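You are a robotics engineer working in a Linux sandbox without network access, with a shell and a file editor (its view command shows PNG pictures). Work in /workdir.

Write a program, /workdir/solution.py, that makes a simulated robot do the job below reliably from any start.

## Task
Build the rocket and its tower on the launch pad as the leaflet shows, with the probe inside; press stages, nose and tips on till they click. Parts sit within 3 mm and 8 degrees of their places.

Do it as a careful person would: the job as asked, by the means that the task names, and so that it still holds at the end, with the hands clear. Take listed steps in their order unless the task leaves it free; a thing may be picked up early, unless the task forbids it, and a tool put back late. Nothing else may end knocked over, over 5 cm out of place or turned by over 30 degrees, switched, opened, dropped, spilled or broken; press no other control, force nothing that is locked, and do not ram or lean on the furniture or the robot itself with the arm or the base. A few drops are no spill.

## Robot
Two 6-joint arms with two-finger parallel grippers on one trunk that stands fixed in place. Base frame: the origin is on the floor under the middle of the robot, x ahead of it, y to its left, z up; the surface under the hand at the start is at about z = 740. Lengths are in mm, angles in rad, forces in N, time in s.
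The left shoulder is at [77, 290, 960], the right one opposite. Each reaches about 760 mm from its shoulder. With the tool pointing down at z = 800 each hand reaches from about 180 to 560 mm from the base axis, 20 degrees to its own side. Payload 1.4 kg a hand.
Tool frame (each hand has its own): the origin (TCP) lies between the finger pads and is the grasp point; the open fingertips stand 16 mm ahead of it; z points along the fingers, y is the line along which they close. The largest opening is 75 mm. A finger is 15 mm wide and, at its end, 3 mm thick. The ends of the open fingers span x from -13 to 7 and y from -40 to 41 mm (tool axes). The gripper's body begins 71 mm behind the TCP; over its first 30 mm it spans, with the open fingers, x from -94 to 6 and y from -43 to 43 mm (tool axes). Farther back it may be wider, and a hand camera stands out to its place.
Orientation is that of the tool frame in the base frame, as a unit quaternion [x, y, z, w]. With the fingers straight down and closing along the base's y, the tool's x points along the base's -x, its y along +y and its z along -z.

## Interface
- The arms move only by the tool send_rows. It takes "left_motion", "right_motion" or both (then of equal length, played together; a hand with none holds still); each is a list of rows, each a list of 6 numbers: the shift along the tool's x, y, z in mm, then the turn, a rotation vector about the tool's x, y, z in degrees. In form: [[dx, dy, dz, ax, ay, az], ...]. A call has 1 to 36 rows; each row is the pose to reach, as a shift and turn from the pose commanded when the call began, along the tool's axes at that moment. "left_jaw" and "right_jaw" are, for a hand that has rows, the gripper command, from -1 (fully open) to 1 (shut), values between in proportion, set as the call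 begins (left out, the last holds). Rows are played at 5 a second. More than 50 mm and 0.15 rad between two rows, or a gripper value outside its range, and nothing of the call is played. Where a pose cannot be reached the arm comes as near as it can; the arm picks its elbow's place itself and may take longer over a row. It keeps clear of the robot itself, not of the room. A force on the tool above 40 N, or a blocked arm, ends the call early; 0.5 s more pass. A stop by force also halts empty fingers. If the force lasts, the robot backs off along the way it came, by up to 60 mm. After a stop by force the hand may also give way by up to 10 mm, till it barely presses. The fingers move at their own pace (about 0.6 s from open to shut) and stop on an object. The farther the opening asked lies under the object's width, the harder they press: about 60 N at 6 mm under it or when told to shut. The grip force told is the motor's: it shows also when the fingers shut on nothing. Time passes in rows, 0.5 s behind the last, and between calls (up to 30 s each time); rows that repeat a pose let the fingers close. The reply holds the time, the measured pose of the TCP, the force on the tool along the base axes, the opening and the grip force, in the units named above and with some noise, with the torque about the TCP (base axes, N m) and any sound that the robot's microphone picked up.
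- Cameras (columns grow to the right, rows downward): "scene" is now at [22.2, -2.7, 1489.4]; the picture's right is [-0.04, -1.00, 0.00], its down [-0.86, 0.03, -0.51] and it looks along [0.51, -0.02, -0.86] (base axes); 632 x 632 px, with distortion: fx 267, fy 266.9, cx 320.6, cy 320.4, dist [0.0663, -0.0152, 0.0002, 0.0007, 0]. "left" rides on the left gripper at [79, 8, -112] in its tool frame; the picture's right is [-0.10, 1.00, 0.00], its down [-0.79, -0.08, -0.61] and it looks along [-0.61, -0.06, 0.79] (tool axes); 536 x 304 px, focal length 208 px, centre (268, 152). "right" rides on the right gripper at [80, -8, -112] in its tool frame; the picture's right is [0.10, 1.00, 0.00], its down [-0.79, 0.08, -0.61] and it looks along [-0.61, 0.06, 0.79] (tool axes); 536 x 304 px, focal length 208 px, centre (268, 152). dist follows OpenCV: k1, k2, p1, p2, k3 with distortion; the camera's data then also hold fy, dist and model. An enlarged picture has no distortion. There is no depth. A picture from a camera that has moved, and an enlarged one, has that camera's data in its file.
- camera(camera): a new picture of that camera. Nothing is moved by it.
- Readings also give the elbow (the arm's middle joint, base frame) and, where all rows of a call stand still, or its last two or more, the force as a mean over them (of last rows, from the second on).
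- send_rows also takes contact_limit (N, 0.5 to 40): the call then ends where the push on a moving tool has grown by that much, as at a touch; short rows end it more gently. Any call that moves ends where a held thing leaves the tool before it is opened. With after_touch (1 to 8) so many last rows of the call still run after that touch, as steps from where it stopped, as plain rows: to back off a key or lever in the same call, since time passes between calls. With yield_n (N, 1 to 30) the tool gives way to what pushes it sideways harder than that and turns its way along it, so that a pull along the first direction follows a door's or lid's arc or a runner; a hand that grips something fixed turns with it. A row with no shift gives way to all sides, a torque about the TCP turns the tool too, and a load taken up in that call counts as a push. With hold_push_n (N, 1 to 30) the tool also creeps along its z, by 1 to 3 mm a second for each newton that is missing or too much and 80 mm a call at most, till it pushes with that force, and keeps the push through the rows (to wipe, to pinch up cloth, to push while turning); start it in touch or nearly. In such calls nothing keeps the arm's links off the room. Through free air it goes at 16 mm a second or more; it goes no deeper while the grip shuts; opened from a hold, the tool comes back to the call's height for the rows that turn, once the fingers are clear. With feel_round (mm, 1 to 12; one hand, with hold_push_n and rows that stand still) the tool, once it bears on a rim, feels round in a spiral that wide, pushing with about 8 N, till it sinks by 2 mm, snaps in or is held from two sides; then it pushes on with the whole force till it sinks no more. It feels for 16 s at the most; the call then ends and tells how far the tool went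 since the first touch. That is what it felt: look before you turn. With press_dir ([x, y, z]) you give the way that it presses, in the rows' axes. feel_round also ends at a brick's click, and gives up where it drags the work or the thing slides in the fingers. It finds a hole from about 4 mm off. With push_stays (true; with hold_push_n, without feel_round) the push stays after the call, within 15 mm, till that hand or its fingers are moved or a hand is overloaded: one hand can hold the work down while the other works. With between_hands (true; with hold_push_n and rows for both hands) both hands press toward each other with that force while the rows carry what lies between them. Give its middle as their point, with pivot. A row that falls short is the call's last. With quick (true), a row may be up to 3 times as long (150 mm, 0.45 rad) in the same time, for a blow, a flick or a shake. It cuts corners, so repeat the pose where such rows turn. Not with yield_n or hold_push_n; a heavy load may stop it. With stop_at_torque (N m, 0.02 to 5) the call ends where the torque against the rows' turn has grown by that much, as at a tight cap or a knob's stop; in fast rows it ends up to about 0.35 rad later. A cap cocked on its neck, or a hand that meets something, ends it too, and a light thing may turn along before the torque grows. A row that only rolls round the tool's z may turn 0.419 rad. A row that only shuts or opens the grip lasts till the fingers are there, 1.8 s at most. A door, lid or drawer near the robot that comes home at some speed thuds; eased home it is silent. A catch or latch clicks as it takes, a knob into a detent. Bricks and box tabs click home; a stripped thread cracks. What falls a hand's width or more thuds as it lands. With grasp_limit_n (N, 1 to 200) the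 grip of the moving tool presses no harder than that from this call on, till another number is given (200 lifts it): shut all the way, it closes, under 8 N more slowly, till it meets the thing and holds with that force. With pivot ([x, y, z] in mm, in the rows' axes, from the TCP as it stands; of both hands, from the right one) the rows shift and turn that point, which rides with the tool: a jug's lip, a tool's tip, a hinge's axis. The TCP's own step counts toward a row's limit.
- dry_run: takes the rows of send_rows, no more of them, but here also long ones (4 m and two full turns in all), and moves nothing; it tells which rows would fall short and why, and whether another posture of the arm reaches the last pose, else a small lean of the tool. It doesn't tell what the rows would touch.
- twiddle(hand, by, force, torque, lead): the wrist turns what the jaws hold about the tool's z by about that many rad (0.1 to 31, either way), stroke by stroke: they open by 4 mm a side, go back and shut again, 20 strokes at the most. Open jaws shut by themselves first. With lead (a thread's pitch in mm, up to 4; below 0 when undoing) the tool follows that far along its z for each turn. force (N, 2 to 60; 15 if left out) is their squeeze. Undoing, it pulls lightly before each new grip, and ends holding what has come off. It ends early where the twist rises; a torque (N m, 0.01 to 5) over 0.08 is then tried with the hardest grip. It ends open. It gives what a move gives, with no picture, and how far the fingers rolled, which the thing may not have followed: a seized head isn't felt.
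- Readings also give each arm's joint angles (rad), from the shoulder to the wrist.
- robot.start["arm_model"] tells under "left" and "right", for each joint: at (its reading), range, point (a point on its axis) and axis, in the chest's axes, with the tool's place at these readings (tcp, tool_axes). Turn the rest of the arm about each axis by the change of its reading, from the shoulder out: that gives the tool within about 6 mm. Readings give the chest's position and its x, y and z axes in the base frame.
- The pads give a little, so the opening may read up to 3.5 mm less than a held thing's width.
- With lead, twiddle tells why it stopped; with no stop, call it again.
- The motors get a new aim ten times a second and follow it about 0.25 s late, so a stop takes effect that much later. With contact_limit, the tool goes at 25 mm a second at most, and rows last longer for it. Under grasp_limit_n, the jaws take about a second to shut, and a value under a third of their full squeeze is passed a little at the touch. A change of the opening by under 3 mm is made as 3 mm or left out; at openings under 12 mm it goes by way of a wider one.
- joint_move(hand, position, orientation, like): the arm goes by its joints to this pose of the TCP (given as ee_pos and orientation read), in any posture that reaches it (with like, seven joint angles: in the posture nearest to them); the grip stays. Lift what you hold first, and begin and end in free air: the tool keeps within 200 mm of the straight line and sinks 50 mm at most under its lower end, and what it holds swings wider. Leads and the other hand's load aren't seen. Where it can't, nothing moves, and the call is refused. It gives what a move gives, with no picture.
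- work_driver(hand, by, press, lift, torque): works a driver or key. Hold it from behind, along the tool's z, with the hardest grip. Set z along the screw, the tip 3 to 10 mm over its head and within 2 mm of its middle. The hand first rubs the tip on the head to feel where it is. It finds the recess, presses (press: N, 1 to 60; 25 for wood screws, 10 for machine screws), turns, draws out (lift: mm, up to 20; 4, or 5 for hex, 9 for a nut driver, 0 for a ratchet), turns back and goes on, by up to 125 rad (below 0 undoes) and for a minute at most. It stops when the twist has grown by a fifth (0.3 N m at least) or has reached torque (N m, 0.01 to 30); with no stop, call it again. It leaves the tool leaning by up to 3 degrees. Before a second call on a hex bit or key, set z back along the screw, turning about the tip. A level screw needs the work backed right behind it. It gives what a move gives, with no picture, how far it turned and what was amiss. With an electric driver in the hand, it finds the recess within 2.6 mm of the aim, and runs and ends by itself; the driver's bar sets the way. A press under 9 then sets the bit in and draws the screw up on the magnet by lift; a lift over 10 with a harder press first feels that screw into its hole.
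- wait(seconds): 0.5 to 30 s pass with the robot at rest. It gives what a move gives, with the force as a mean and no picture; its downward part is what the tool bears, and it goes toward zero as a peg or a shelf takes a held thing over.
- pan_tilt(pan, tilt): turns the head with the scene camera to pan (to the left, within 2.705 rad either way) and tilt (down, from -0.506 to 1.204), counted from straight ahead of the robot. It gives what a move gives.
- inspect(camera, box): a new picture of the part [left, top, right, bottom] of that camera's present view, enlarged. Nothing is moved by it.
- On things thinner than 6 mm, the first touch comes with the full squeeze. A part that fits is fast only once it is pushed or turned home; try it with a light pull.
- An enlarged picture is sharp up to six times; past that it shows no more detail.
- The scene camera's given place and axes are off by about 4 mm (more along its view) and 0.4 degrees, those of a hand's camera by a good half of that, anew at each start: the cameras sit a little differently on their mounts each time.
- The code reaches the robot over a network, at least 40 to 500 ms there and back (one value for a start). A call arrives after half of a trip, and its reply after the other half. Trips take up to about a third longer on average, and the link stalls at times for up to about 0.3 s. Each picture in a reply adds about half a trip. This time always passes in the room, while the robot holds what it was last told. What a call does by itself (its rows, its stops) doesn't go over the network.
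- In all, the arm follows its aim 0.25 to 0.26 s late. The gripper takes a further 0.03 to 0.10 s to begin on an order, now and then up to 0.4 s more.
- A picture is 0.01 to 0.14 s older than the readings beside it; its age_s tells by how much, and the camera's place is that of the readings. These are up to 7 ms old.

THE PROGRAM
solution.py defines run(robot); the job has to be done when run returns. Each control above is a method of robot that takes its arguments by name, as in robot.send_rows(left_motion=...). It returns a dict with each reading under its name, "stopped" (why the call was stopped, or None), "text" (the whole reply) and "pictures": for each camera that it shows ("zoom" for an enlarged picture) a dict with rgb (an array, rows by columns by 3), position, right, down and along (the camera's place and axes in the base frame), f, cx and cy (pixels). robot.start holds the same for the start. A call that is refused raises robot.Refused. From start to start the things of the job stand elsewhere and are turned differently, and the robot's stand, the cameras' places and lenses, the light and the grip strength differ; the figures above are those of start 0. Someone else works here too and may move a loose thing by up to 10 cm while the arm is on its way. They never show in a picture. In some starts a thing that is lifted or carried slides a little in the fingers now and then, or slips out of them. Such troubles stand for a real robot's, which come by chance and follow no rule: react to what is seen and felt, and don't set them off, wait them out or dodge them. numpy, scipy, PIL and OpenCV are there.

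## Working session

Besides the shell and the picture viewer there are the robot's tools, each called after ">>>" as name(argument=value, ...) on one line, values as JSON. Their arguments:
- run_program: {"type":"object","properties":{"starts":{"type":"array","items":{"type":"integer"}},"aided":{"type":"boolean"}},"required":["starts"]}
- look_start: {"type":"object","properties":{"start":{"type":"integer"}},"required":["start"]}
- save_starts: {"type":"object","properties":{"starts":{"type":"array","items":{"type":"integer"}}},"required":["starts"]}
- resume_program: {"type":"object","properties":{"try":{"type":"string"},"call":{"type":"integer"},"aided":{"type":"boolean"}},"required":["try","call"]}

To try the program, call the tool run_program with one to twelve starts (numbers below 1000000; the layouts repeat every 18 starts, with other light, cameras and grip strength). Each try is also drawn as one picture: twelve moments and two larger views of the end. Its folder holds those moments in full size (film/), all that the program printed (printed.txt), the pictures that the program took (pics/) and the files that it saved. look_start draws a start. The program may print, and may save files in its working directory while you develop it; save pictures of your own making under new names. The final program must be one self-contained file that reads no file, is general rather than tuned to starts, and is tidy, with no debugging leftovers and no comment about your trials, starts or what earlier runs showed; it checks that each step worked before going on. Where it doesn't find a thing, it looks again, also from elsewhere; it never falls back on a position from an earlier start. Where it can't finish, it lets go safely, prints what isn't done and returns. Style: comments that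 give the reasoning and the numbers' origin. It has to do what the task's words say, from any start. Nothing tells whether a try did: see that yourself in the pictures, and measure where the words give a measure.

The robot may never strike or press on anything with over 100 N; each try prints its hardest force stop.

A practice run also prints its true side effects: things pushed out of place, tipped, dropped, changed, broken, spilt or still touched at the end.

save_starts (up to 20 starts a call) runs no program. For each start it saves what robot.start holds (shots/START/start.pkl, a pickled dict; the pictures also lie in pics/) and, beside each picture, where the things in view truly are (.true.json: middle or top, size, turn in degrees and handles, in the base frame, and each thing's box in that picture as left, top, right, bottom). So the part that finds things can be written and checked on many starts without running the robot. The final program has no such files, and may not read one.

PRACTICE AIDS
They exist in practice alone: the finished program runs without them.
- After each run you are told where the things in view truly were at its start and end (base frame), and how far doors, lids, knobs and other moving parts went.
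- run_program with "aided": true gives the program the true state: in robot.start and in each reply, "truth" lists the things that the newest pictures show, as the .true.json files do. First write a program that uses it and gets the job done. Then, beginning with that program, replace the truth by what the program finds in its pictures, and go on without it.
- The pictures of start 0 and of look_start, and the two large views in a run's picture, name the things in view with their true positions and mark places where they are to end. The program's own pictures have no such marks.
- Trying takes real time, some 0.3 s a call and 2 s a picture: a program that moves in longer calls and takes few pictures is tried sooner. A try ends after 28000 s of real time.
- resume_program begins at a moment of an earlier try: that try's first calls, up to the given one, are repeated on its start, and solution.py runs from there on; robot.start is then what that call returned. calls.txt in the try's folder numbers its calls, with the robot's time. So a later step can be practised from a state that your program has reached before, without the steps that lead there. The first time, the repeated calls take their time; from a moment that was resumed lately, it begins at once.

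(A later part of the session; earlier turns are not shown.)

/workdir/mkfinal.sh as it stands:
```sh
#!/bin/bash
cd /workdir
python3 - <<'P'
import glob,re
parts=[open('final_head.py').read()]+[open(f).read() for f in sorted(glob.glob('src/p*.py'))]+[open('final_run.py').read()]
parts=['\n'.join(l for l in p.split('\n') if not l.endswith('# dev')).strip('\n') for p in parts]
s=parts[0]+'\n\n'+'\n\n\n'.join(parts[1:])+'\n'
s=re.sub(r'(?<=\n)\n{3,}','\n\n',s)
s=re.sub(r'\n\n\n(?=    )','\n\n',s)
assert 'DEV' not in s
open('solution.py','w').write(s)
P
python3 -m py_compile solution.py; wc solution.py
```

```bash
cd /workdir && ./mkfinal.sh && awk 'length>120' solution.py | wc -l; grep -c DEV solution.py; wc -l solution.py; python3 -m pyflakes solution.py 2>&1 | head; python3 -c "import solution; print(solution.run)"; diff solution.py bak/final_s.py | wc -l; cp solution.py bak/final_t.py; rm -rf bak/src_t; cp -r src bak/src_t; sed -n 215,285p src/p7_plan.py
```

```text
  2963  20362 158850 solution.py
0
0
2963 solution.py
python3.13: No module named pyflakes
<function run at 0x7faa32360c20>
56
    with np.errstate(invalid='ignore'):
        costs = posture_cost(joints).max(1).sum(0)
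    for k in np.argsort(costs)[:np.isfinite(costs).sum()]:
        (give, gone), (take, ready) = joints[:, :, k]
        if all(frame_air(arm, q[None]) > 10 and clearances(*arm_balls(arm, q[None]), room).min() > 30
               and clearances(*arm_balls(arm, q[None]), arm_columns(other, other_q)).min() > 15
               for arm, q, other, other_q in ((taker, ready, giver, give), (giver, gone, taker, take))):
            return poses[k]


def shoves(body, room, spots, rng):
    """The ways to push a body along its ground, cheapest first: each as its cost, the point aimed at, the direction,
    the length and the body's pose after it. A good one ends on free ground near the robot, and does not set a round
    part rolling."""
    T, found = body.world(), []
    skin = apply(T, body.kind.shape.skin)
    middle, walls = skin.mean(0) * [1, 1, 0], room[room[:, 6] > skin[:, 2].min() + 2]
    for heading in np.arange(0, 360, 15) * DEG:
        way, left = rot(2, heading)[:3, :2].T
        across = (skin - middle) @ left
        rolling = (body.kind.round or body.kind is TAIL) * abs(np.cross(way, T[:3, 2])[2])
        # Pushed near its edge, a part turns about its middle by some 40 degrees before the finger slides off.
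        levers = (0.7 * across.min(), 0.7 * across.max()) if body.kind.round else ()
        for lever, length in [(0, 30), (0, 50), (0, 75)] + [(lever, abs(lever) + 8) for lever in levers]:
            slide = length * (0.4 if lever else 1) * way
            air = distances(skin + np.linspace(0, 1, 11)[:, None, None] * slide, walls)
            jammed, end = (air == 0).sum(1), middle + slide
            if jammed.max() <= jammed[0] + 3 and np.linalg.norm((spots - end)[:, :2], axis=1).min() < 25:
                cost = (length / 40 - min(air[-1].min(), 25) / 3 + np.linalg.norm(end[:2] - (400, 0)) / 50
                        + 3 * rolling + 2 * bool(lever) + 2 * rng.random())
                after = shift(*end) @ rot(2, -40 * DEG * np.sign(lever)) @ shift(*-middle) @ T
                found.append((cost, middle + lever * left, way, length, after))
    return sorted(found, key=lambda shove: shove[0])


def best_shove(arms, body, room, spots, rng):
    """The arm, its tool's pose behind a body and the shift of the best push; None if there is no way to push it.
    The harder the body would be to take after it, the more a push costs."""
    T, router = body.world(), Router(arms, POINTER)
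    skin = apply(T, body.kind.shape.skin)
    least, best = np.inf, None
    for cost, aim, way, length, after in shoves(body, room, spots, rng):
        if cost < least:
            cost += min(Router(arms, body.kind).station(after, room).cost.min(), 4 * MOVE_COST)
        rear = ((skin - aim) @ way)[np.abs(np.cross(skin - aim, way)[:, 2]) < 10].min()
        for ground, gap in itertools.product((TABLE_Z, TABLE_Z + PAD_TOP), (14, 22)):
            if cost < least and ground < skin[:, 2].max() - 3:
                start, stroke = shift(*aim + (rear - gap) * way) @ shift(0, 0, ground), (length + gap - 7) * way
                hands = [router.costs(start, np.vstack([room, body.kind.room(T)]), 50, False)[0]]
                hands += [router.costs(shift(*share * stroke) @ start, room, 0, False)[0] for share in (0.3, 0.65, 1)]
                total = cost + np.mean(hands, axis=0)
                if total.min() < least:
                    i, g = np.unravel_index(total.argmin(), total.shape)
                    # For a flat part the fingertips go down from 3.5 mm over the ground to 1.
                    down = 2.5 * (skin[:, 2].max() < ground + 10)
                    least, best = total.min(), (arms[i], shift(0, 0, -down) @ start @ POINTER.grips[g], stroke)
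    return best


def climb(q):
    """Joints on a way up from q in steps of 20 mm: straight up, and toward the shoulder where the arm is too short."""
    T = forward(q)
    inward, back, way = -unit(T[:2, 3]), 0, [q]
    elbow = np.clip(q[2], Q_MIN[2], -60 * DEG)      # a straighter one gains 6 mm, and follows badly
    for up in range(20, 260, 20):
        while not (higher := backward(shift(*inward * back, up) @ T))[2] > elbow + up / 1000 and back < 300:
            back += 5
        if np.isfinite(higher).all():
            way.append(np.clip(higher, Q_MIN, Q_MAX))
    return np.array(way)
```

>>> run_program(starts=[166,167,168,169,170,171,172,173,174,175,176,177], aided=false)

```text
start 166: the program ran to its end; ended at 1221 s after 768 calls; force stops 0; side effects: none; picture: runs/070_start166/film.png
truly, at the start (base frame, mm): rocket tail middle [303.0, 76.0, 774.0], turned 105.0 degrees; rocket fin middle [211.0, -80.0, 766.0], turned 8.0 degrees; rocket fin middle [217.0, -116.0, 766.0], turned 8.0 degrees; rocket fin middle [222.0, -152.0, 766.0], turned 8.0 degrees; rocket fin middle [227.0, -187.0, 766.0], turned 8.0 degrees; space probe middle [497.0, 254.0, 755.0], turned 124.0 degrees; side booster middle [301.0, -201.0, 777.0], turned 129.0 degrees; side booster middle [476.0, -265.0, 777.0], turned 67.0 degrees; side booster middle [403.0, -586.0, 777.0], turned -76.0 degrees; side booster middle [242.0, -372.0, 777.0], turned 133.0 degrees; launch tower middle [482.0, 74.0, 817.0], turned -118.0 degrees; tower arm middle [401.0, -269.0, 746.0], turned 139.0 degrees; lower tank middle [378.0, 112.0, 767.0], turned 15.0 degrees; tapered collar middle [301.0, 284.0, 755.0], turned 54.0 degrees; upper tank middle [290.0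, 157.0, 759.0], turned 176.0 degrees; nose cone middle [295.0, -11.0, 758.0], turned -58.0 degrees
truly, at the end (base frame, mm): rocket tail middle [410.0, -119.0, 787.0], turned 89.0 degrees; rocket fin middle [410.0, -83.0, 791.0], turned 89.0 degrees; rocket fin middle [409.0, -155.0, 791.0], turned -91.0 degrees; rocket fin middle [374.0, -118.0, 791.0], turned 179.0 degrees; side booster middle [377.0, -86.0, 790.0], turned 148.0 degrees; side booster middle [443.0, -152.0, 790.0], turned 24.0 degrees; side booster middle [443.0, -86.0, 790.0], turned 7.0 degrees; side booster middle [377.0, -152.0, 790.0], turned -78.0 degrees; launch tower middle [410.0, -29.0, 830.0], turned 179.0 degrees; tower arm middle [410.0, -56.0, 898.0], turned -91.0 degrees; lower tank middle [410.0, -119.0, 840.0], turned 47.0 degrees; tapered collar middle [410.0, -119.0, 874.0], turned 69.0 degrees; upper tank middle [410.0, -119.0, 899.0], turned -168.0 degrees; nose cone middle [410.0, -119.0, 939.0], turned 72.0 degrees; booster tip middle [443.0, -86.0, 833.0], turned 14.0 degrees; booster tip middle [443.0, -152.0, 833.0], turned -49.0 degrees
The rocket and its tower are built.

start 167: the program ran to its end; ended at 1584 s after 857 calls; force stops 0; side effects: none; picture: runs/070_start167/film.png
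truly, at the start (base frame, mm): rocket tail middle [683.0, -109.0, 774.0], turned 178.0 degrees; rocket fin middle [381.0, -34.0, 766.0], turned 0.0 degrees; rocket fin middle [381.0, -70.0, 766.0], turned 0.0 degrees; rocket fin middle [381.0, -106.0, 766.0], turned 0.0 degrees; rocket fin middle [381.0, -142.0, 766.0], turned 0.0 degrees; space probe middle [452.0, 137.0, 755.0], turned -102.0 degrees; side booster middle [430.0, -370.0, 777.0], turned -134.0 degrees; side booster middle [411.0, -434.0, 777.0], turned 132.0 degrees; side booster middle [698.0, -396.0, 777.0], turned -3.0 degrees; side booster middle [647.0, -247.0, 777.0], turned -112.0 degrees; launch tower middle [631.0, 95.0, 817.0], turned -73.0 degrees; tower arm middle [495.0, -320.0, 746.0], turned -7.0 degrees; lower tank middle [568.0, 262.0, 767.0], turned 72.0 degrees; tapered collar middle [555.0, 60.0, 755.0], turned 1.0 degrees; upper tank middle [458.0, 57.0, 759.0], turned 10.0 degrees; nose cone middle [398.0, 223.0, 758.0], turned -156.0 degrees
truly, at the end (base frame, mm): rocket tail middle [560.0, -119.0, 787.0], turned 179.0 degrees; rocket fin middle [561.0, -83.0, 791.0], turned 89.0 degrees; rocket fin middle [524.0, -119.0, 791.0], turned 179.0 degrees; rocket fin middle [560.0, -155.0, 791.0], turned -91.0 degrees; side booster middle [594.0, -86.0, 790.0], turned -60.0 degrees; side booster middle [594.0, -152.0, 790.0], turned 137.0 degrees; side booster middle [527.0, -152.0, 790.0], turned 36.0 degrees; side booster middle [527.0, -86.0, 790.0], turned -134.0 degrees; launch tower middle [560.0, -29.0, 830.0], turned -90.0 degrees; tower arm middle [560.0, -57.0, 898.0], turned -90.0 degrees; lower tank middle [560.0, -119.0, 840.0], turned 41.0 degrees; tapered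 collar middle [560.0, -119.0, 874.0], turned 22.0 degrees; upper tank middle [560.0, -119.0, 899.0], turned -27.0 degrees; nose cone middle [560.0, -119.0, 939.0], turned 145.0 degrees; booster tip middle [594.0, -152.0, 833.0], turned -14.0 degrees; booster tip middle [527.0, -86.0, 833.0], turned 106.0 degrees
Setback: the probe is not where it was
Setback: the tower arm is not where it was
Setback: the left arm did not get where it was sent
Setback: the tower arm has slid in the fingers
The rocket and its tower are built.

start 168: the program ran to its end; ended at 1654 s after 826 calls; force stops 1, the hardest at 40 N; side effects: none; picture: runs/070_start168/film.png
truly, at the start (base frame, mm): rocket tail middle [433.0, 404.0, 774.0], turned 124.0 degrees; rocket fin middle [347.0, 230.0, 766.0], turned -3.0 degrees; rocket fin middle [345.0, 194.0, 766.0], turned -3.0 degrees; rocket fin middle [343.0, 159.0, 766.0], turned -3.0 degrees; rocket fin middle [341.0, 123.0, 766.0], turned -3.0 degrees; space probe middle [547.0, 204.0, 755.0], turned 62.0 degrees; side booster middle [505.0, -444.0, 777.0], turned 55.0 degrees; side booster middle [357.0, 28.0, 777.0], turned 1.0 degrees; side booster middle [343.0, -53.0, 777.0], turned 28.0 degrees; side booster middle [418.0, -283.0, 777.0], turned -77.0 degrees; launch tower middle [665.0, 153.0, 817.0], turned -54.0 degrees; tower arm middle [536.0, -160.0, 746.0], turned -71.0 degrees; lower tank middle [648.0, 222.0, 767.0], turned 23.0 degrees; tapered collar middle [320.0, 344.0, 755.0], turned 86.0 degrees; upper tank middle [439.0, 211.0, 759.0], turned 88.0 degrees; nose cone middle [668.0, -1.0, 758.0], turned -21.0 degrees
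truly, at the end (base frame, mm): rocket tail middle [510.0, 31.0, 787.0], turned 90.0 degrees; rocket fin middle [474.0, 31.0, 791.0], turned -180.0 degrees; rocket fin middle [510.0, -5.0, 791.0], turned -90.0 degrees; rocket fin middle [511.0, 67.0, 791.0], turned 90.0 degrees; rocket fin middle [547.0, 32.0, 791.0], turned 0.0 degrees; side booster middle [477.0, 64.0, 790.0], turned 64.0 degrees; side booster middle [544.0, -2.0, 790.0], turned 12.0 degrees; side booster middle [544.0, 64.0, 790.0], turned 122.0 degrees; side booster middle [477.0, -2.0, 790.0], turned 28.0 degrees; launch tower middle [510.0, 121.0, 830.0], turned 0.0 degrees; tower arm middle [510.0, 93.0, 898.0], turned -90.0 degrees; lower tank middle [510.0, 31.0, 840.0], turned -18.0 degrees; tapered collar middle [510.0, 31.0, 874.0], turned -46.0 degrees; upper tank middle [510.0, 31.0, 899.0], turned 86.0 degrees; nose cone middle [510.0, 31.0, 939.0], turned -63.0 degrees; booster tip middle [544.0, 64.0, 833.0], turned -98.0 degrees
The rocket and its tower are built.

start 169: the program ran to its end; ended at 1337 s after 731 calls; force stops 0; side effects: none; picture: runs/070_start169/film.png
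truly, at the start (base frame, mm): rocket tail middle [307.0, 127.0, 774.0], turned -125.0 degrees; rocket fin middle [214.0, 12.0, 766.0], turned 34.0 degrees; rocket fin middle [234.0, -18.0, 766.0], turned 34.0 degrees; rocket fin middle [254.0, -48.0, 766.0], turned 34.0 degrees; rocket fin middle [273.0, -78.0, 766.0], turned 34.0 degrees; space probe middle [534.0, 118.0, 755.0], turned 82.0 degrees; side booster middle [363.0, -201.0, 777.0], turned -5.0 degrees; side booster middle [453.0, -246.0, 777.0], turned 166.0 degrees; side booster middle [206.0, -229.0, 777.0], turned 85.0 degrees; side booster middle [524.0, -148.0, 777.0], turned 32.0 degrees; launch tower middle [484.0, 162.0, 817.0], turned -116.0 degrees; tower arm middle [525.0, -350.0, 746.0], turned -115.0 degrees; lower tank middle [401.0, 115.0, 767.0], turned 74.0 degrees; tapered collar middle [520.0, 283.0, 755.0], turned -177.0 degrees; upper tank middle [261.0, 321.0, 759.0], turned 170.0 degrees; nose cone middle [535.0, -54.0, 758.0], turned 98.0 degrees
truly, at the end (base frame, mm): rocket tail middle [410.0, -69.0, 787.0], turned 180.0 degrees; rocket fin middle [374.0, -69.0, 791.0], turned 180.0 degrees; rocket fin middle [410.0, -105.0, 791.0], turned -90.0 degrees; rocket fin middle [410.0, -33.0, 791.0], turned 90.0 degrees; rocket fin middle [446.0, -70.0, 791.0], turned 0.0 degrees; side booster middle [377.0, -36.0, 790.0], turned 12.0 degrees; side booster middle [443.0, -102.0, 790.0], turned 124.0 degrees; side booster middle [377.0, -103.0, 790.0], turned -145.0 degrees; side booster middle [444.0, -36.0, 790.0], turned 72.0 degrees; launch tower middle [410.0, 21.0, 830.0], turned 180.0 degrees; tower arm middle [410.0, -6.0, 898.0], turned -90.0 degrees; lower tank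 middle [410.0, -69.0, 840.0], turned 126.0 degrees; tapered collar middle [410.0, -69.0, 874.0], turned 144.0 degrees; upper tank middle [410.0, -69.0, 899.0], turned 32.0 degrees; nose cone middle [410.0, -69.0, 939.0], turned -169.0 degrees; booster tip middle [444.0, -36.0, 833.0], turned 56.0 degrees
Setback: the tail is not where it was
The rocket and its tower are built.

start 170: the program ran to its end; ended at 1361 s after 739 calls; force stops 0; side effects: none; picture: runs/070_start170/film.png
truly, at the start (base frame, mm): rocket tail middle [350.0, 298.0, 774.0], turned -97.0 degrees; rocket fin middle [301.0, 18.0, 766.0], turned 13.0 degrees; rocket fin middle [309.0, -17.0, 766.0], turned 13.0 degrees; rocket fin middle [317.0, -52.0, 766.0], turned 13.0 degrees; rocket fin middle [325.0, -87.0, 766.0], turned 13.0 degrees; space probe middle [252.0, 257.0, 755.0], turned -45.0 degrees; side booster middle [336.0, -185.0, 777.0], turned -150.0 degrees; side booster middle [401.0, -259.0, 777.0], turned -175.0 degrees; side booster middle [273.0, -299.0, 777.0], turned -62.0 degrees; side booster middle [392.0, -360.0, 777.0], turned -156.0 degrees; launch tower middle [473.0, 121.0, 817.0], turned -74.0 degrees; tower arm middle [503.0, -315.0, 746.0], turned 172.0 degrees; lower tank middle [447.0, 206.0, 767.0], turned -26.0 degrees; tapered collar middle [394.0, 417.0, 755.0], turned -51.0 degrees; upper tank middle [552.0, 228.0, 759.0], turned 160.0 degrees; nose cone middle [539.0, 125.0, 758.0], turned 131.0 degrees
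truly, at the end (base frame, mm): rocket tail middle [461.0, -69.0, 787.0], turned -90.0 degrees; rocket fin middle [424.0, -69.0, 791.0], turned -180.0 degrees; rocket fin middle [460.0, -105.0, 791.0], turned -90.0 degrees; rocket fin middle [461.0, -33.0, 791.0], turned 90.0 degrees; rocket fin middle [497.0, -69.0, 791.0], turned 0.0 degrees; side booster middle [427.0, -35.0, 790.0], turned -141.0 degrees; side booster middle [494.0, -36.0, 790.0], turned 179.0 degrees; side booster middle [427.0, -102.0, 790.0], turned -112.0 degrees; side booster middle [494.0, -102.0, 790.0], turned 101.0 degrees; launch tower middle [460.0, 21.0, 830.0], turned 179.0 degrees; tower arm middle [460.0, -6.0, 898.0], turned -91.0 degrees; lower tank middle [461.0, -69.0, 840.0], turned 47.0 degrees; tapered collar middle [461.0, -69.0, 874.0], turned -46.0 degrees; upper tank middle [461.0, -69.0, 899.0], turned 116.0 degrees; nose cone middle [461.0, -69.0, 939.0], turned -116.0 degrees; booster tip middle [494.0, -102.0, 833.0], turned 87.0 degrees
The rocket and its tower are built.

start 171: the program ran to its end; ended at 1569 s after 791 calls; force stops 0; side effects: none; picture: runs/070_start171/film.png
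truly, at the start (base frame, mm): rocket tail middle [698.0, 159.0, 774.0], turned -31.0 degrees; rocket fin middle [381.0, 99.0, 766.0], turned 6.0 degrees; rocket fin middle [385.0, 64.0, 766.0], turned 6.0 degrees; rocket fin middle [389.0, 28.0, 766.0], turned 6.0 degrees; rocket fin middle [393.0, -8.0, 766.0], turned 6.0 degrees; space probe middle [455.0, 126.0, 755.0], turned 95.0 degrees; side booster middle [425.0, -164.0, 777.0], turned -119.0 degrees; side booster middle [429.0, -416.0, 777.0], turned 16.0 degrees; side booster middle [470.0, -320.0, 777.0], turned 97.0 degrees; side booster middle [521.0, -352.0, 777.0], turned 92.0 degrees; launch tower middle [564.0, 237.0, 817.0], turned -97.0 degrees; tower arm middle [525.0, -103.0, 746.0], turned 8.0 degrees; lower tank middle [666.0, 332.0, 767.0], turned -98.0 degrees; tapered collar middle [442.0, 388.0, 755.0], turned 33.0 degrees; upper tank middle [324.0, 170.0, 759.0], turned 5.0 degrees; nose cone middle [391.0, 250.0, 758.0], turned 163.0 degrees
truly, at the end (base frame, mm): rocket tail middle [561.0, 31.0, 787.0], turned -90.0 degrees; rocket fin middle [561.0, 67.0, 791.0], turned 90.0 degrees; rocket fin middle [524.0, 30.0, 791.0], turned 180.0 degrees; rocket fin middle [560.0, -6.0, 791.0], turned -90.0 degrees; side booster middle [593.0, -2.0, 790.0], turned -113.0 degrees; side booster middle [527.0, -2.0, 790.0], turned 68.0 degrees; side booster middle [527.0, 64.0, 790.0], turned 105.0 degrees; side booster middle [594.0, 64.0, 790.0], turned 150.0 degrees; launch tower middle [560.0, 121.0, 830.0], turned -91.0 degrees; tower arm middle [560.0, 93.0, 898.0], turned -91.0 degrees; lower tank middle [561.0, 31.0, 840.0], turned -99.0 degrees; tapered collar middle [561.0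, 31.0, 874.0], turned -18.0 degrees; upper tank middle [561.0, 31.0, 899.0], turned -43.0 degrees; nose cone middle [561.0, 31.0, 939.0], turned -169.0 degrees; booster tip middle [527.0, 64.0, 833.0], turned -72.0 degrees; booster tip middle [594.0, 64.0, 833.0], turned 53.0 degrees
The rocket and its tower are built.

start 172: the program ran to its end; ended at 1575 s after 765 calls; force stops 0; side effects: none; picture: runs/070_start172/film.png
truly, at the start (base frame, mm): rocket tail middle [423.0, 344.0, 774.0], turned 56.0 degrees; rocket fin middle [360.0, 144.0, 766.0], turned -23.0 degrees; rocket fin middle [346.0, 111.0, 766.0], turned -23.0 degrees; rocket fin middle [332.0, 78.0, 766.0], turned -23.0 degrees; rocket fin middle [317.0, 45.0, 766.0], turned -23.0 degrees; space probe middle [624.0, 170.0, 755.0], turned 123.0 degrees; side booster middle [496.0, -276.0, 777.0], turned -25.0 degrees; side booster middle [506.0, -75.0, 777.0], turned -118.0 degrees; side booster middle [577.0, -124.0, 777.0], turned 39.0 degrees; side booster middle [333.0, -120.0, 777.0], turned -86.0 degrees; launch tower middle [456.0, 200.0, 817.0], turned -109.0 degrees; tower arm middle [523.0, -187.0, 746.0], turned 175.0 degrees; lower tank middle [391.0, 257.0, 767.0], turned 150.0 degrees; tapered collar middle [377.0, 441.0, 755.0], turned -3.0 degrees; upper tank middle [576.0, 283.0, 759.0], turned -108.0 degrees; nose cone middle [530.0, 407.0, 758.0], turned -121.0 degrees
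truly, at the end (base frame, mm): rocket tail middle [511.0, 31.0, 787.0], turned -1.0 degrees; rocket fin middle [474.0, 31.0, 791.0], turned 179.0 degrees; rocket fin middle [547.0, 31.0, 791.0], turned -1.0 degrees; rocket fin middle [511.0, 67.0, 791.0], turned 89.0 degrees; rocket fin middle [510.0, -5.0, 791.0], turned -91.0 degrees; side booster middle [477.0, -2.0, 790.0], turned 15.0 degrees; side booster middle [477.0, 65.0, 790.0], turned -107.0 degrees; side booster middle [544.0, 64.0, 790.0], turned 59.0 degrees; side booster middle [544.0, -2.0, 790.0], turned -66.0 degrees; launch tower middle [510.0, 121.0, 830.0], turned -90.0 degrees; tower arm middle [510.0, 93.0, 898.0], turned -90.0 degrees; lower tank middle [511.0, 31.0, 840.0], turned -158.0 degrees; tapered collar middle [511.0, 31.0, 874.0], turned 44.0 degrees; upper tank middle [511.0, 31.0, 899.0], turned -99.0 degrees; nose cone middle [511.0, 31.0, 939.0], turned -141.0 degrees; booster tip middle [477.0, 65.0, 833.0], turned -178.0 degrees
Setback: the lower tank has slid in the fingers
The rocket and its tower are built.

start 173: the program ran to its end; ended at 1593 s after 909 calls; force stops 0; side effects: none; picture: runs/070_start173/film.png
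truly, at the start (base frame, mm): rocket tail middle [341.0, 137.0, 774.0], turned -121.0 degrees; rocket fin middle [361.0, -20.0, 766.0], turned 14.0 degrees; rocket fin middle [370.0, -55.0, 766.0], turned 14.0 degrees; rocket fin middle [379.0, -90.0, 766.0], turned 14.0 degrees; rocket fin middle [388.0, -125.0, 766.0], turned 14.0 degrees; space probe middle [626.0, 148.0, 755.0], turned 153.0 degrees; side booster middle [471.0, -394.0, 777.0], turned -119.0 degrees; side booster middle [359.0, -316.0, 777.0], turned -101.0 degrees; side booster middle [679.0, 21.0, 777.0], turned 73.0 degrees; side booster middle [550.0, -323.0, 777.0], turned 125.0 degrees; launch tower middle [656.0, 204.0, 817.0], turned -111.0 degrees; tower arm middle [632.0, -181.0, 746.0], turned -66.0 degrees; lower tank middle [520.0, 370.0, 767.0], turned 17.0 degrees; tapered collar middle [464.0, 137.0, 755.0], turned -81.0 degrees; upper tank middle [462.0, 282.0, 759.0], turned -66.0 degrees; nose cone middle [651.0, 302.0, 758.0], turned -35.0 degrees
truly, at the end (base frame, mm): rocket tail middle [561.0, -19.0, 787.0], turned -180.0 degrees; rocket fin middle [560.0, 17.0, 791.0], turned 90.0 degrees; rocket fin middle [524.0, -20.0, 791.0], turned -180.0 degrees; rocket fin middle [560.0, -56.0, 791.0], turned -90.0 degrees; side booster middle [594.0, -52.0, 790.0], turned -142.0 degrees; side booster middle [528.0, 14.0, 790.0], turned -43.0 degrees; side booster middle [528.0, -52.0, 790.0], turned 63.0 degrees; side booster middle [594.0, 14.0, 790.0], turned -175.0 degrees; launch tower middle [561.0, 71.0, 830.0], turned -91.0 degrees; tower arm middle [560.0, 44.0, 898.0], turned -91.0 degrees; lower tank middle [561.0, -19.0, 840.0], turned -1.0 degrees; tapered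 collar middle [561.0, -19.0, 874.0], turned -107.0 degrees; upper tank middle [561.0, -19.0, 899.0], turned -51.0 degrees; nose cone middle [561.0, -19.0, 939.0], turned 92.0 degrees; booster tip middle [594.0, 14.0, 833.0], turned 144.0 degrees; booster tip middle [528.0, -52.0, 833.0], turned -156.0 degrees
Setback: the tail has slid in the fingers
Setback: the tower arm has slid in the fingers
The rocket and its tower are built.

start 174: the program ran to its end; ended at 1341 s after 742 calls; force stops 0; side effects: none; picture: runs/070_start174/film.png
truly, at the start (base frame, mm): rocket tail middle [637.0, 117.0, 774.0], turned 80.0 degrees; rocket fin middle [348.0, 7.0, 766.0], turned 6.0 degrees; rocket fin middle [352.0, -29.0, 766.0], turned 6.0 degrees; rocket fin middle [355.0, -65.0, 766.0], turned 6.0 degrees; rocket fin middle [359.0, -101.0, 766.0], turned 6.0 degrees; space probe middle [409.0, 367.0, 755.0], turned 20.0 degrees; side booster middle [346.0, -160.0, 777.0], turned 129.0 degrees; side booster middle [503.0, -166.0, 777.0], turned -40.0 degrees; side booster middle [531.0, -348.0, 777.0], turned -43.0 degrees; side booster middle [589.0, -137.0, 777.0], turned 147.0 degrees; launch tower middle [524.0, 153.0, 817.0], turned -126.0 degrees; tower arm middle [521.0, -467.0, 746.0], turned -176.0 degrees; lower tank middle [354.0, 122.0, 767.0], turned 65.0 degrees; tapered collar middle [402.0, 232.0, 755.0], turned 18.0 degrees; upper tank middle [339.0, 370.0, 759.0], turned -114.0 degrees; nose cone middle [560.0, 381.0, 758.0], turned -117.0 degrees
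truly, at the end (base frame, mm): rocket tail middle [510.0, -19.0, 787.0], turned 90.0 degrees; rocket fin middle [510.0, 17.0, 791.0], turned 90.0 degrees; rocket fin middle [547.0, -20.0, 791.0], turned 0.0 degrees; rocket fin middle [474.0, -19.0, 791.0], turned 180.0 degrees; rocket fin middle [510.0, -55.0, 791.0], turned -90.0 degrees; side booster middle [544.0, -52.0, 790.0], turned 147.0 degrees; side booster middle [477.0, 14.0, 790.0], turned -74.0 degrees; side booster middle [544.0, 14.0, 790.0], turned 4.0 degrees; side booster middle [477.0, -53.0, 790.0], turned 169.0 degrees; launch tower middle [511.0, 71.0, 830.0], turned -90.0 degrees; tower arm middle [510.0, 43.0, 898.0], turned -90.0 degrees; lower tank middle [510.0, -19.0, 840.0], turned 10.0 degrees; tapered collar middle [510.0, -19.0, 874.0], turned -57.0 degrees; upper tank middle [510.0, -19.0, 899.0], turned -88.0 degrees; nose cone middle [510.0, -19.0, 939.0], turned -156.0 degrees; booster tip middle [477.0, -53.0, 833.0], turned -138.0 degrees
The rocket and its tower are built.

start 175: the program ran to its end; ended at 1564 s after 809 calls; force stops 0; side effects: none; picture: runs/070_start175/film.png
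truly, at the start (base frame, mm): rocket tail middle [570.0, 344.0, 774.0], turned -101.0 degrees; rocket fin middle [436.0, 158.0, 766.0], turned -1.0 degrees; rocket fin middle [435.0, 122.0, 766.0], turned -1.0 degrees; rocket fin middle [434.0, 86.0, 766.0], turned -1.0 degrees; rocket fin middle [433.0, 50.0, 766.0], turned -1.0 degrees; space probe middle [384.0, 263.0, 755.0], turned -5.0 degrees; side booster middle [506.0, 210.0, 777.0], turned -43.0 degrees; side booster middle [402.0, -1.0, 777.0], turned -103.0 degrees; side booster middle [579.0, -209.0, 777.0], turned 98.0 degrees; side booster middle [690.0, -45.0, 777.0], turned -73.0 degrees; launch tower middle [687.0, 201.0, 817.0], turned -68.0 degrees; tower arm middle [612.0, -86.0, 746.0], turned 174.0 degrees; lower tank middle [415.0, 467.0, 767.0], turned 87.0 degrees; tapered collar middle [332.0, 366.0, 755.0], turned -138.0 degrees; upper tank middle [489.0, 288.0, 759.0], turned -42.0 degrees; nose cone middle [690.0, 340.0, 758.0], turned 83.0 degrees
truly, at the end (base frame, mm): rocket tail middle [560.0, 30.0, 787.0], turned 180.0 degrees; rocket fin middle [560.0, -6.0, 791.0], turned -90.0 degrees; rocket fin middle [561.0, 67.0, 791.0], turned 90.0 degrees; rocket fin middle [524.0, 30.0, 791.0], turned 180.0 degrees; side booster middle [593.0, -2.0, 790.0], turned -83.0 degrees; side booster middle [594.0, 64.0, 790.0], turned -31.0 degrees; side booster middle [527.0, 64.0, 790.0], turned 87.0 degrees; side booster middle [527.0, -2.0, 790.0], turned -74.0 degrees; launch tower middle [560.0, 121.0, 830.0], turned -90.0 degrees; tower arm middle [560.0, 93.0, 898.0], turned -90.0 degrees; lower tank middle [560.0, 30.0, 839.0], turned 34.0 degrees; tapered collar middle [560.0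, 30.0, 874.0], turned 100.0 degrees; upper tank middle [560.0, 30.0, 899.0], turned -65.0 degrees; nose cone middle [560.0, 30.0, 939.0], turned -65.0 degrees; booster tip middle [527.0, -2.0, 833.0], turned -46.0 degrees; booster tip middle [593.0, -2.0, 833.0], turned 104.0 degrees
The rocket and its tower are built.

start 176: the program ran to its end; ended at 1427 s after 821 calls; force stops 0; side effects: none; picture: runs/070_start176/film.png
truly, at the start (base frame, mm): rocket tail middle [386.0, 240.0, 774.0], turned 155.0 degrees; rocket fin middle [347.0, 121.0, 766.0], turned -5.0 degrees; rocket fin middle [344.0, 85.0, 766.0], turned -5.0 degrees; rocket fin middle [341.0, 49.0, 766.0], turned -5.0 degrees; rocket fin middle [338.0, 13.0, 766.0], turned -5.0 degrees; space probe middle [303.0, 319.0, 755.0], turned -147.0 degrees; side booster middle [362.0, -260.0, 777.0], turned -122.0 degrees; side booster middle [658.0, -42.0, 777.0], turned -34.0 degrees; side booster middle [653.0, -248.0, 777.0], turned 180.0 degrees; side booster middle [350.0, -63.0, 777.0], turned 170.0 degrees; launch tower middle [463.0, 241.0, 817.0], turned -78.0 degrees; tower arm middle [643.0, -120.0, 746.0], turned 8.0 degrees; lower tank middle [338.0, 476.0, 767.0], turned -2.0 degrees; tapered collar middle [575.0, 325.0, 755.0], turned 167.0 degrees; upper tank middle [676.0, 74.0, 759.0], turned 180.0 degrees; nose cone middle [431.0, 470.0, 758.0], turned 42.0 degrees
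truly, at the end (base frame, mm): rocket tail middle [510.0, 31.0, 787.0], turned 89.0 degrees; rocket fin middle [511.0, 67.0, 791.0], turned 89.0 degrees; rocket fin middle [546.0, 30.0, 791.0], turned -1.0 degrees; rocket fin middle [474.0, 32.0, 791.0], turned 179.0 degrees; rocket fin middle [509.0, -5.0, 791.0], turned -91.0 degrees; side booster middle [543.0, -2.0, 790.0], turned -102.0 degrees; side booster middle [477.0, -2.0, 790.0], turned -15.0 degrees; side booster middle [477.0, 64.0, 790.0], turned 147.0 degrees; side booster middle [544.0, 64.0, 790.0], turned -108.0 degrees; launch tower middle [510.0, 121.0, 830.0], turned -89.0 degrees; tower arm middle [510.0, 93.0, 898.0], turned -89.0 degrees; lower tank middle [510.0, 31.0, 840.0], turned 41.0 degrees; tapered collar middle [510.0, 31.0, 874.0], turned 164.0 degrees; upper tank middle [510.0, 31.0, 899.0], turned -159.0 degrees; nose cone middle [510.0, 31.0, 939.0], turned -167.0 degrees; booster tip middle [477.0, -2.0, 833.0], turned 92.0 degrees
Setback: the fin has slipped out
Setback: the fin is not in the hand
Setback: the right arm does not reach
The rocket and its tower are built.

start 177: the program ran to its end; ended at 1574 s after 800 calls; force stops 0; side effects: none; picture: runs/070_start177/film.png
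truly, at the start (base frame, mm): rocket tail middle [390.0, 144.0, 774.0], turned -4.0 degrees; rocket fin middle [441.0, -7.0, 766.0], turned -2.0 degrees; rocket fin middle [440.0, -43.0, 766.0], turned -2.0 degrees; rocket fin middle [439.0, -79.0, 766.0], turned -2.0 degrees; rocket fin middle [438.0, -115.0, 766.0], turned -2.0 degrees; space probe middle [416.0, 59.0, 755.0], turned 138.0 degrees; side booster middle [621.0, -240.0, 777.0], turned -101.0 degrees; side booster middle [333.0, -45.0, 777.0], turned 148.0 degrees; side booster middle [583.0, -133.0, 777.0], turned -39.0 degrees; side booster middle [555.0, -246.0, 777.0], turned -108.0 degrees; launch tower middle [522.0, 131.0, 817.0], turned -105.0 degrees; tower arm middle [383.0, -267.0, 746.0], turned -89.0 degrees; lower tank middle [486.0, 377.0, 767.0], turned 113.0 degrees; tapered collar middle [651.0, 310.0, 755.0], turned 143.0 degrees; upper tank middle [720.0, 227.0, 759.0], turned 65.0 degrees; nose cone middle [421.0, 239.0, 758.0], turned -170.0 degrees
truly, at the end (base frame, mm): rocket tail middle [561.0, -19.0, 787.0], turned 0.0 degrees; rocket fin middle [561.0, 17.0, 791.0], turned 90.0 degrees; rocket fin middle [525.0, -19.0, 791.0], turned 180.0 degrees; rocket fin middle [560.0, -55.0, 791.0], turned -90.0 degrees; side booster middle [527.0, -52.0, 790.0], turned -72.0 degrees; side booster middle [594.0, -52.0, 790.0], turned 169.0 degrees; side booster middle [594.0, 14.0, 790.0], turned -17.0 degrees; side booster middle [527.0, 14.0, 790.0], turned -127.0 degrees; launch tower middle [560.0, 71.0, 830.0], turned -91.0 degrees; tower arm middle [560.0, 44.0, 898.0], turned -91.0 degrees; lower tank middle [561.0, -19.0, 840.0], turned 92.0 degrees; tapered collar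 middle [561.0, -19.0, 874.0], turned 135.0 degrees; upper tank middle [561.0, -19.0, 899.0], turned 87.0 degrees; nose cone middle [561.0, -19.0, 939.0], turned 174.0 degrees; booster tip middle [527.0, -52.0, 833.0], turned 104.0 degrees; booster tip middle [594.0, 14.0, 833.0], turned 63.0 degrees
The rocket and its tower are built.
```

```bash
cd /workdir && cmp solution.py bak/final_t.py && echo same_t; cat tmp/ends.py; echo ------; cat tmp/racks.py; echo ------; cat tmp/hid.py; echo ------; cat tmp/probe.py; ls runs/070_start166 runs/070_start166/film
```

```text
same_t
import sys,glob,cv2,numpy as np,os,re
pre=sys.argv[1];ims=[]
for d in sorted(glob.glob(f'runs/{pre}_start*')):
    fs=sorted(glob.glob(d+'/pics/*_zoom.png'),key=lambda f:int(os.path.basename(f).split('_')[0]))
    im=cv2.imread(fs[-1]);h,w=im.shape[:2];im=im[h//12:-h//12,w//8:-w//8]
    im=cv2.resize(im,(400,444),interpolation=cv2.INTER_AREA);cv2.putText(im,d.split('start')[1],(4,20),0,.7,(0,255,255),2);ims.append(im)
while len(ims)%4: ims.append(0*ims[0])
cv2.imwrite('tmp/m.png',np.vstack([np.hstack(ims[k:k+4]) for k in range(0,len(ims),4)]))
------
import sys,glob,cv2,numpy as np,json,os
ims=[]
for pre in sys.argv[1:]:
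  for d in sorted(glob.glob(f'runs/{pre}_start*')):
    n=int(d.split('start')[1]);t=json.load(open(f'shots/{n%18}/pics/000_scene.true.json'))['things']
    c=np.mean([x['centre'] for x in t if x['name']=='rocket fin'],0);c[2]=746
    j=json.load(open(sorted(glob.glob(d+'/pics/*_scene.json'))[1]));R=np.array([j['right'],j['down'],j['along']])
    p=np.array(j['position']);im=cv2.imread(sorted(glob.glob(d+'/film/*.png'))[-1])
    def px(P):
        v=R@(np.array(P)-p);u=v[:2]/v[2];u*=1+.066*(u@u)
        return (np.array([j['cx'],j['cy']])+j['f']*u)*400/632+[120,0]
    u=px(c).round().astype(int);crop=cv2.resize(im[u[1]-22:u[1]+22,u[0]-33:u[0]+33],None,fx=3,fy=3,interpolation=cv2.INTER_CUBIC)
    ring=np.array([(px(c+50*np.array([np.cos(a),np.sin(a),0]))-u+[33,22])*3 for a in np.arange(0,6.3,.2)]).astype(int)
    cv2.polylines(crop,[ring],True,(0,255,0));cv2.drawMarker(crop,(99,66),(0,0,255),0,8);cv2.putText(crop,str(n),(2,14),0,.5,(0,255,255));ims.append(crop)
while len(ims)%6: ims.append(0*ims[0])
cv2.imwrite('tmp/m.png',np.vstack([np.hstack(ims[k:k+6]) for k in range(0,len(ims),6)]))
------
import sys,glob,cv2,numpy as np,os,json
pads={154:(511,31),155:(561,-19),156:(510,-19),157:(560,31),158:(510,31),159:(560,-19),160:(460,-69),161:(561,31),162:(510,-69),163:(460,-69),164:(560,-19),165:(510,-69)}
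what=sys.argv[1];ims=[]
for n,(x,y) in pads.items():
    d=f'runs/067_start{n}';best=None
    fs=sorted(glob.glob(d+'/pics/*_zoom.json'),key=lambda f:int(os.path.basename(f).split('_')[0]))
    for f in fs:
        j=json.load(open(f));p=np.array(j['position']);R=np.array([j['right'],j['down'],j['along']])
        if p[2]>1300: continue
        v=R@(np.array([x,y,930.] if what=='probe' else [x+38,y,791.])-p)
        if v[2]<=0 or np.linalg.norm(v)>260: continue
        im=cv2.imread(f[:-4]+'png');h,w=im.shape[:2]
        u=np.array([j['cx'],j['cy']])+j['f']*v[:2]/v[2]
        if np.linalg.norm(u-[w/2,h/2])/j['f']>.14: continue
        hsv=cv2.cvtColor(im[h//4:-h//4,w//3:-w//3],cv2.COLOR_BGR2HSV).astype(int)
        if what=='probe':
            gold=((hsv[...,0]>17)&(hsv[...,0]<30)&(hsv[...,1]>140)&(hsv[...,2]>50)).mean()
            blue=((hsv[...,0]>100)&(hsv[...,0]<125)&(hsv[...,1]>120)).mean()
            if gold>.02 and gold<.6 and blue>.02 and j['f']>600 and abs(j['along'][2])>.3: best=f
        else:
            red=(((hsv[...,0]<6)|(hsv[...,0]>172))&(hsv[...,1]>120)).mean()
            k=int(os.path.basename(f).split('_')[0])
            if red>.05 and (best is None or k-last<6): best,last=f,k
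    im=cv2.resize(cv2.imread(best[:-4]+'png'),(400,227),interpolation=cv2.INTER_AREA) if best else np.zeros((227,400,3),'u1')
    cv2.putText(im,f'{n} {os.path.basename(best or "-").split("_")[0]}',(4,20),0,.6,(0,255,255),2);ims.append(im)
cv2.imwrite(f'tmp/{what}.png',np.vstack([np.hstack(ims[k:k+4]) for k in range(0,len(ims),4)]))
------
import sys,glob,cv2,numpy as np,os,json
pre=sys.argv[1];ims=[]
for a in sys.argv[2:]:
    n,x,y=map(int,a.split(','));d=f'runs/{pre}_start{n}';found=[]
    fs=sorted(glob.glob(d+'/pics/*_zoom.json'),key=lambda f:int(os.path.basename(f).split('_')[0]))
    for f in fs[len(fs)//2:]:
        j=json.load(open(f));p=np.array(j['position']);R=np.array([j['right'],j['down'],j['along']])
        v=R@(np.array([x,y,926.])-p)
        if p[2]>1300 or v[2]<=0 or np.linalg.norm(v)>300: continue
        im=cv2.imread(f[:-4]+'png');h,w=im.shape[:2];u=(np.array([j['cx'],j['cy']])+j['f']*v[:2]/v[2])
        if not(0<u[0]<w and 0<u[1]<h): continue
        hsv=cv2.cvtColor(im,cv2.COLOR_BGR2HSV).astype(int)
        gold=((hsv[...,0]>17)&(hsv[...,0]<30)&(hsv[...,1]>150)&(hsv[...,2]>50)).mean()
        blue=((hsv[...,0]>100)&(hsv[...,0]<125)&(hsv[...,1]>120)).mean()
        k=int(os.path.basename(f).split('_')[0])
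        if gold>.01 and blue>.04 and (not found or k-found[-1][0]<8): found.append((k,f))
    f=found[-1][1] if found else None
    im=cv2.resize(cv2.imread(f[:-4]+'png'),(300,170),interpolation=cv2.INTER_AREA) if f else np.zeros((170,300,3),'u1')
    cv2.putText(im,f'{n} {found[-1][0] if f else "-"}',(4,20),0,.6,(0,255,255),2);ims.append(im)
while len(ims)%4: ims.append(0*ims[0])
cv2.imwrite('tmp/probe.png',np.vstack([np.hstack(ims[k:k+4]) for k in range(0,len(ims),4)]))
runs/070_start166:
calls.txt
film
film.png
pics
printed.txt
solution.py

runs/070_start166/film:
00_0s.png
01_66s.png
02_106s.png
03_134s.png
04_201s.png
05_287s.png
06_395s.png
07_543s.png
08_758s.png
09_891s.png
10_1048s.png
11_1221s.png
```

```bash
cd /workdir && python3 tmp/ends.py 070 && python3 -c "
from PIL import Image; print(Image.open('tmp/m.png').size)"
```

```text
(1600, 1332)
```

View /workdir/tmp/m.png

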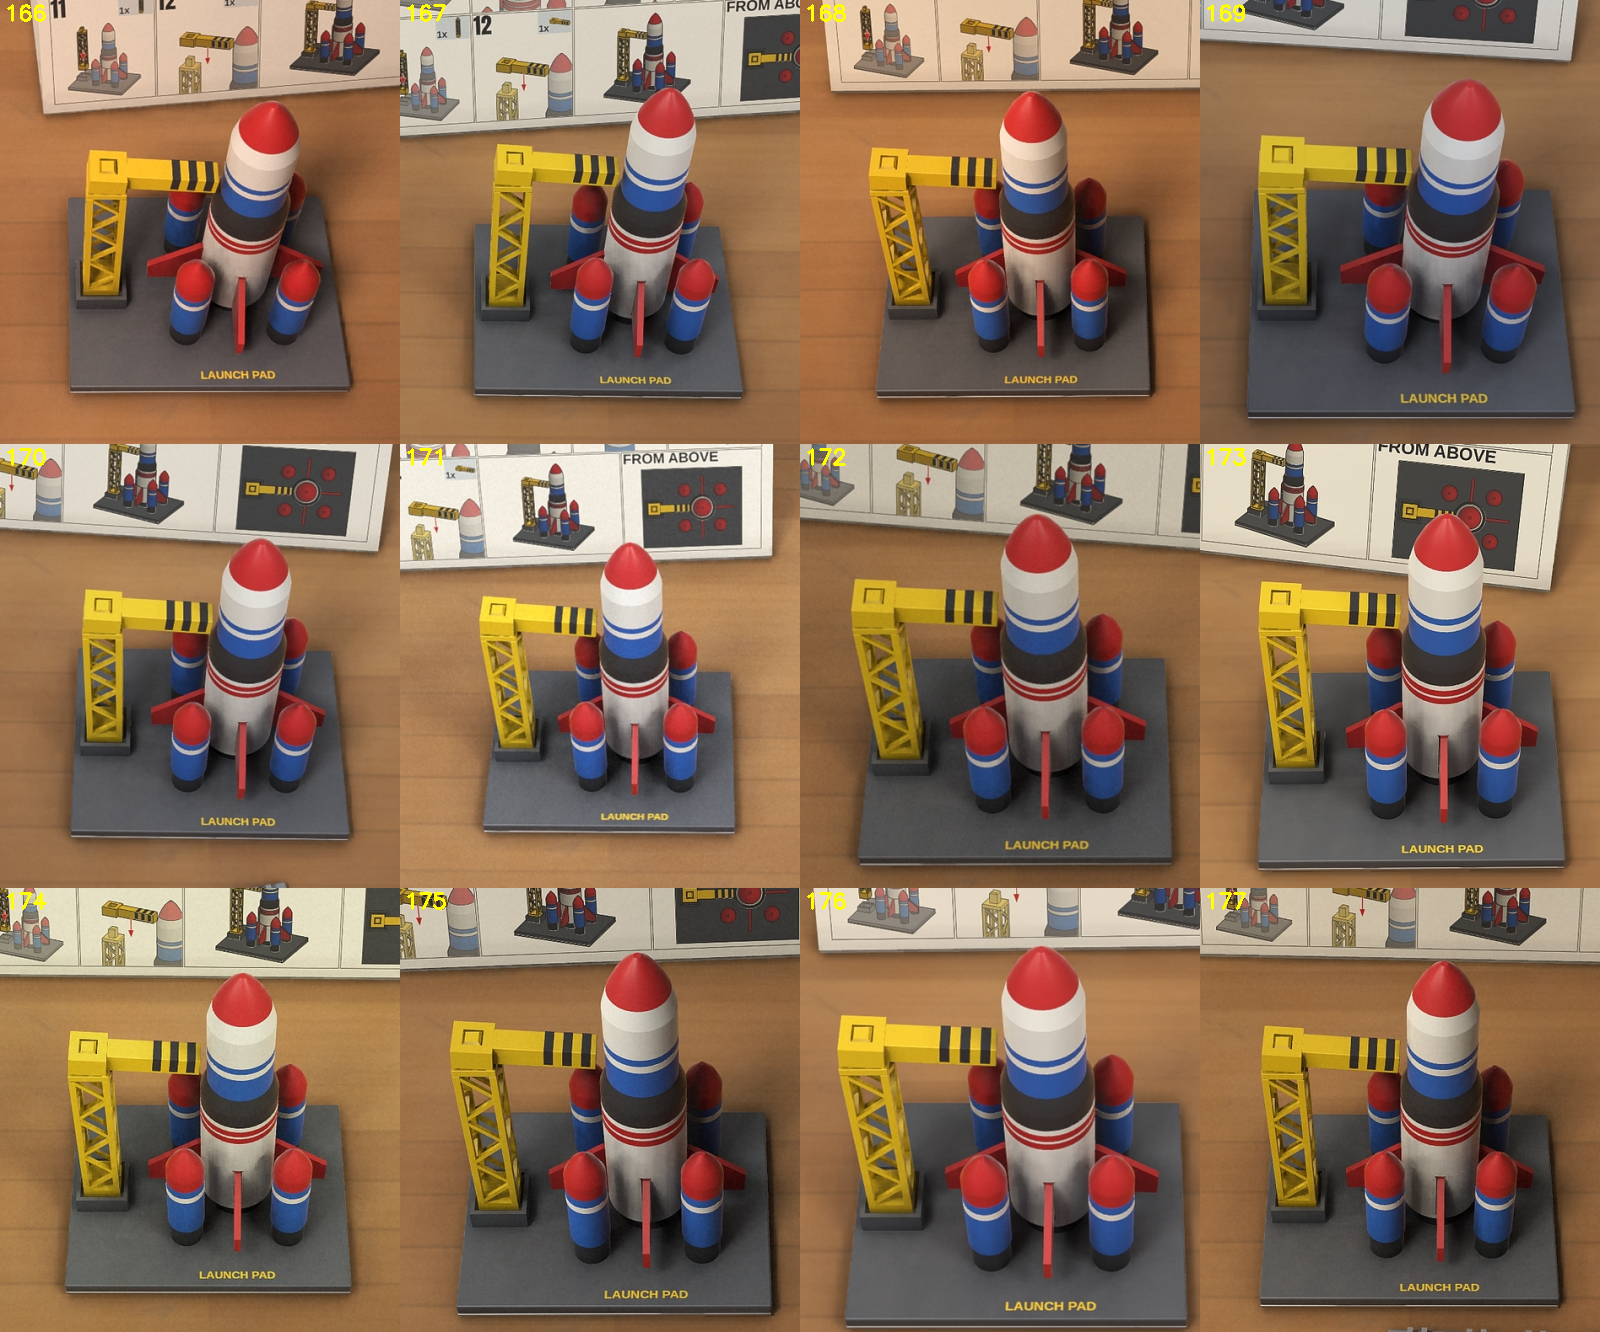

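```bash
cd /workdir && sed -i 's/^pads=.*/pads={166:(410,-119),167:(560,-119),168:(510,31),169:(410,-69),170:(461,-69),171:(561,31),172:(511,31),173:(561,-19),174:(510,-19),175:(560,30),176:(510,31),177:(561,-19)}/; s/067_start/070_start/' tmp/hid.py
(python3 tmp/hid.py fin &
python3 tmp/probe.py 070 166,410,-119 167,560,-119 168,510,31 169,410,-69 170,461,-69 171,561,31 172,511,31 173,561,-19 174,510,-19 175,560,30 176,510,31 177,561,-19 &
python3 tmp/racks.py 070 & wait)
grep -n -i -E "stop|force" runs/070_start168/calls.txt | head; head -3 runs/070_start168/calls.txt
```

```text
1 3.8 s send_rows
2 8.4 s send_rows
3 9.7 s pan_tilt
```

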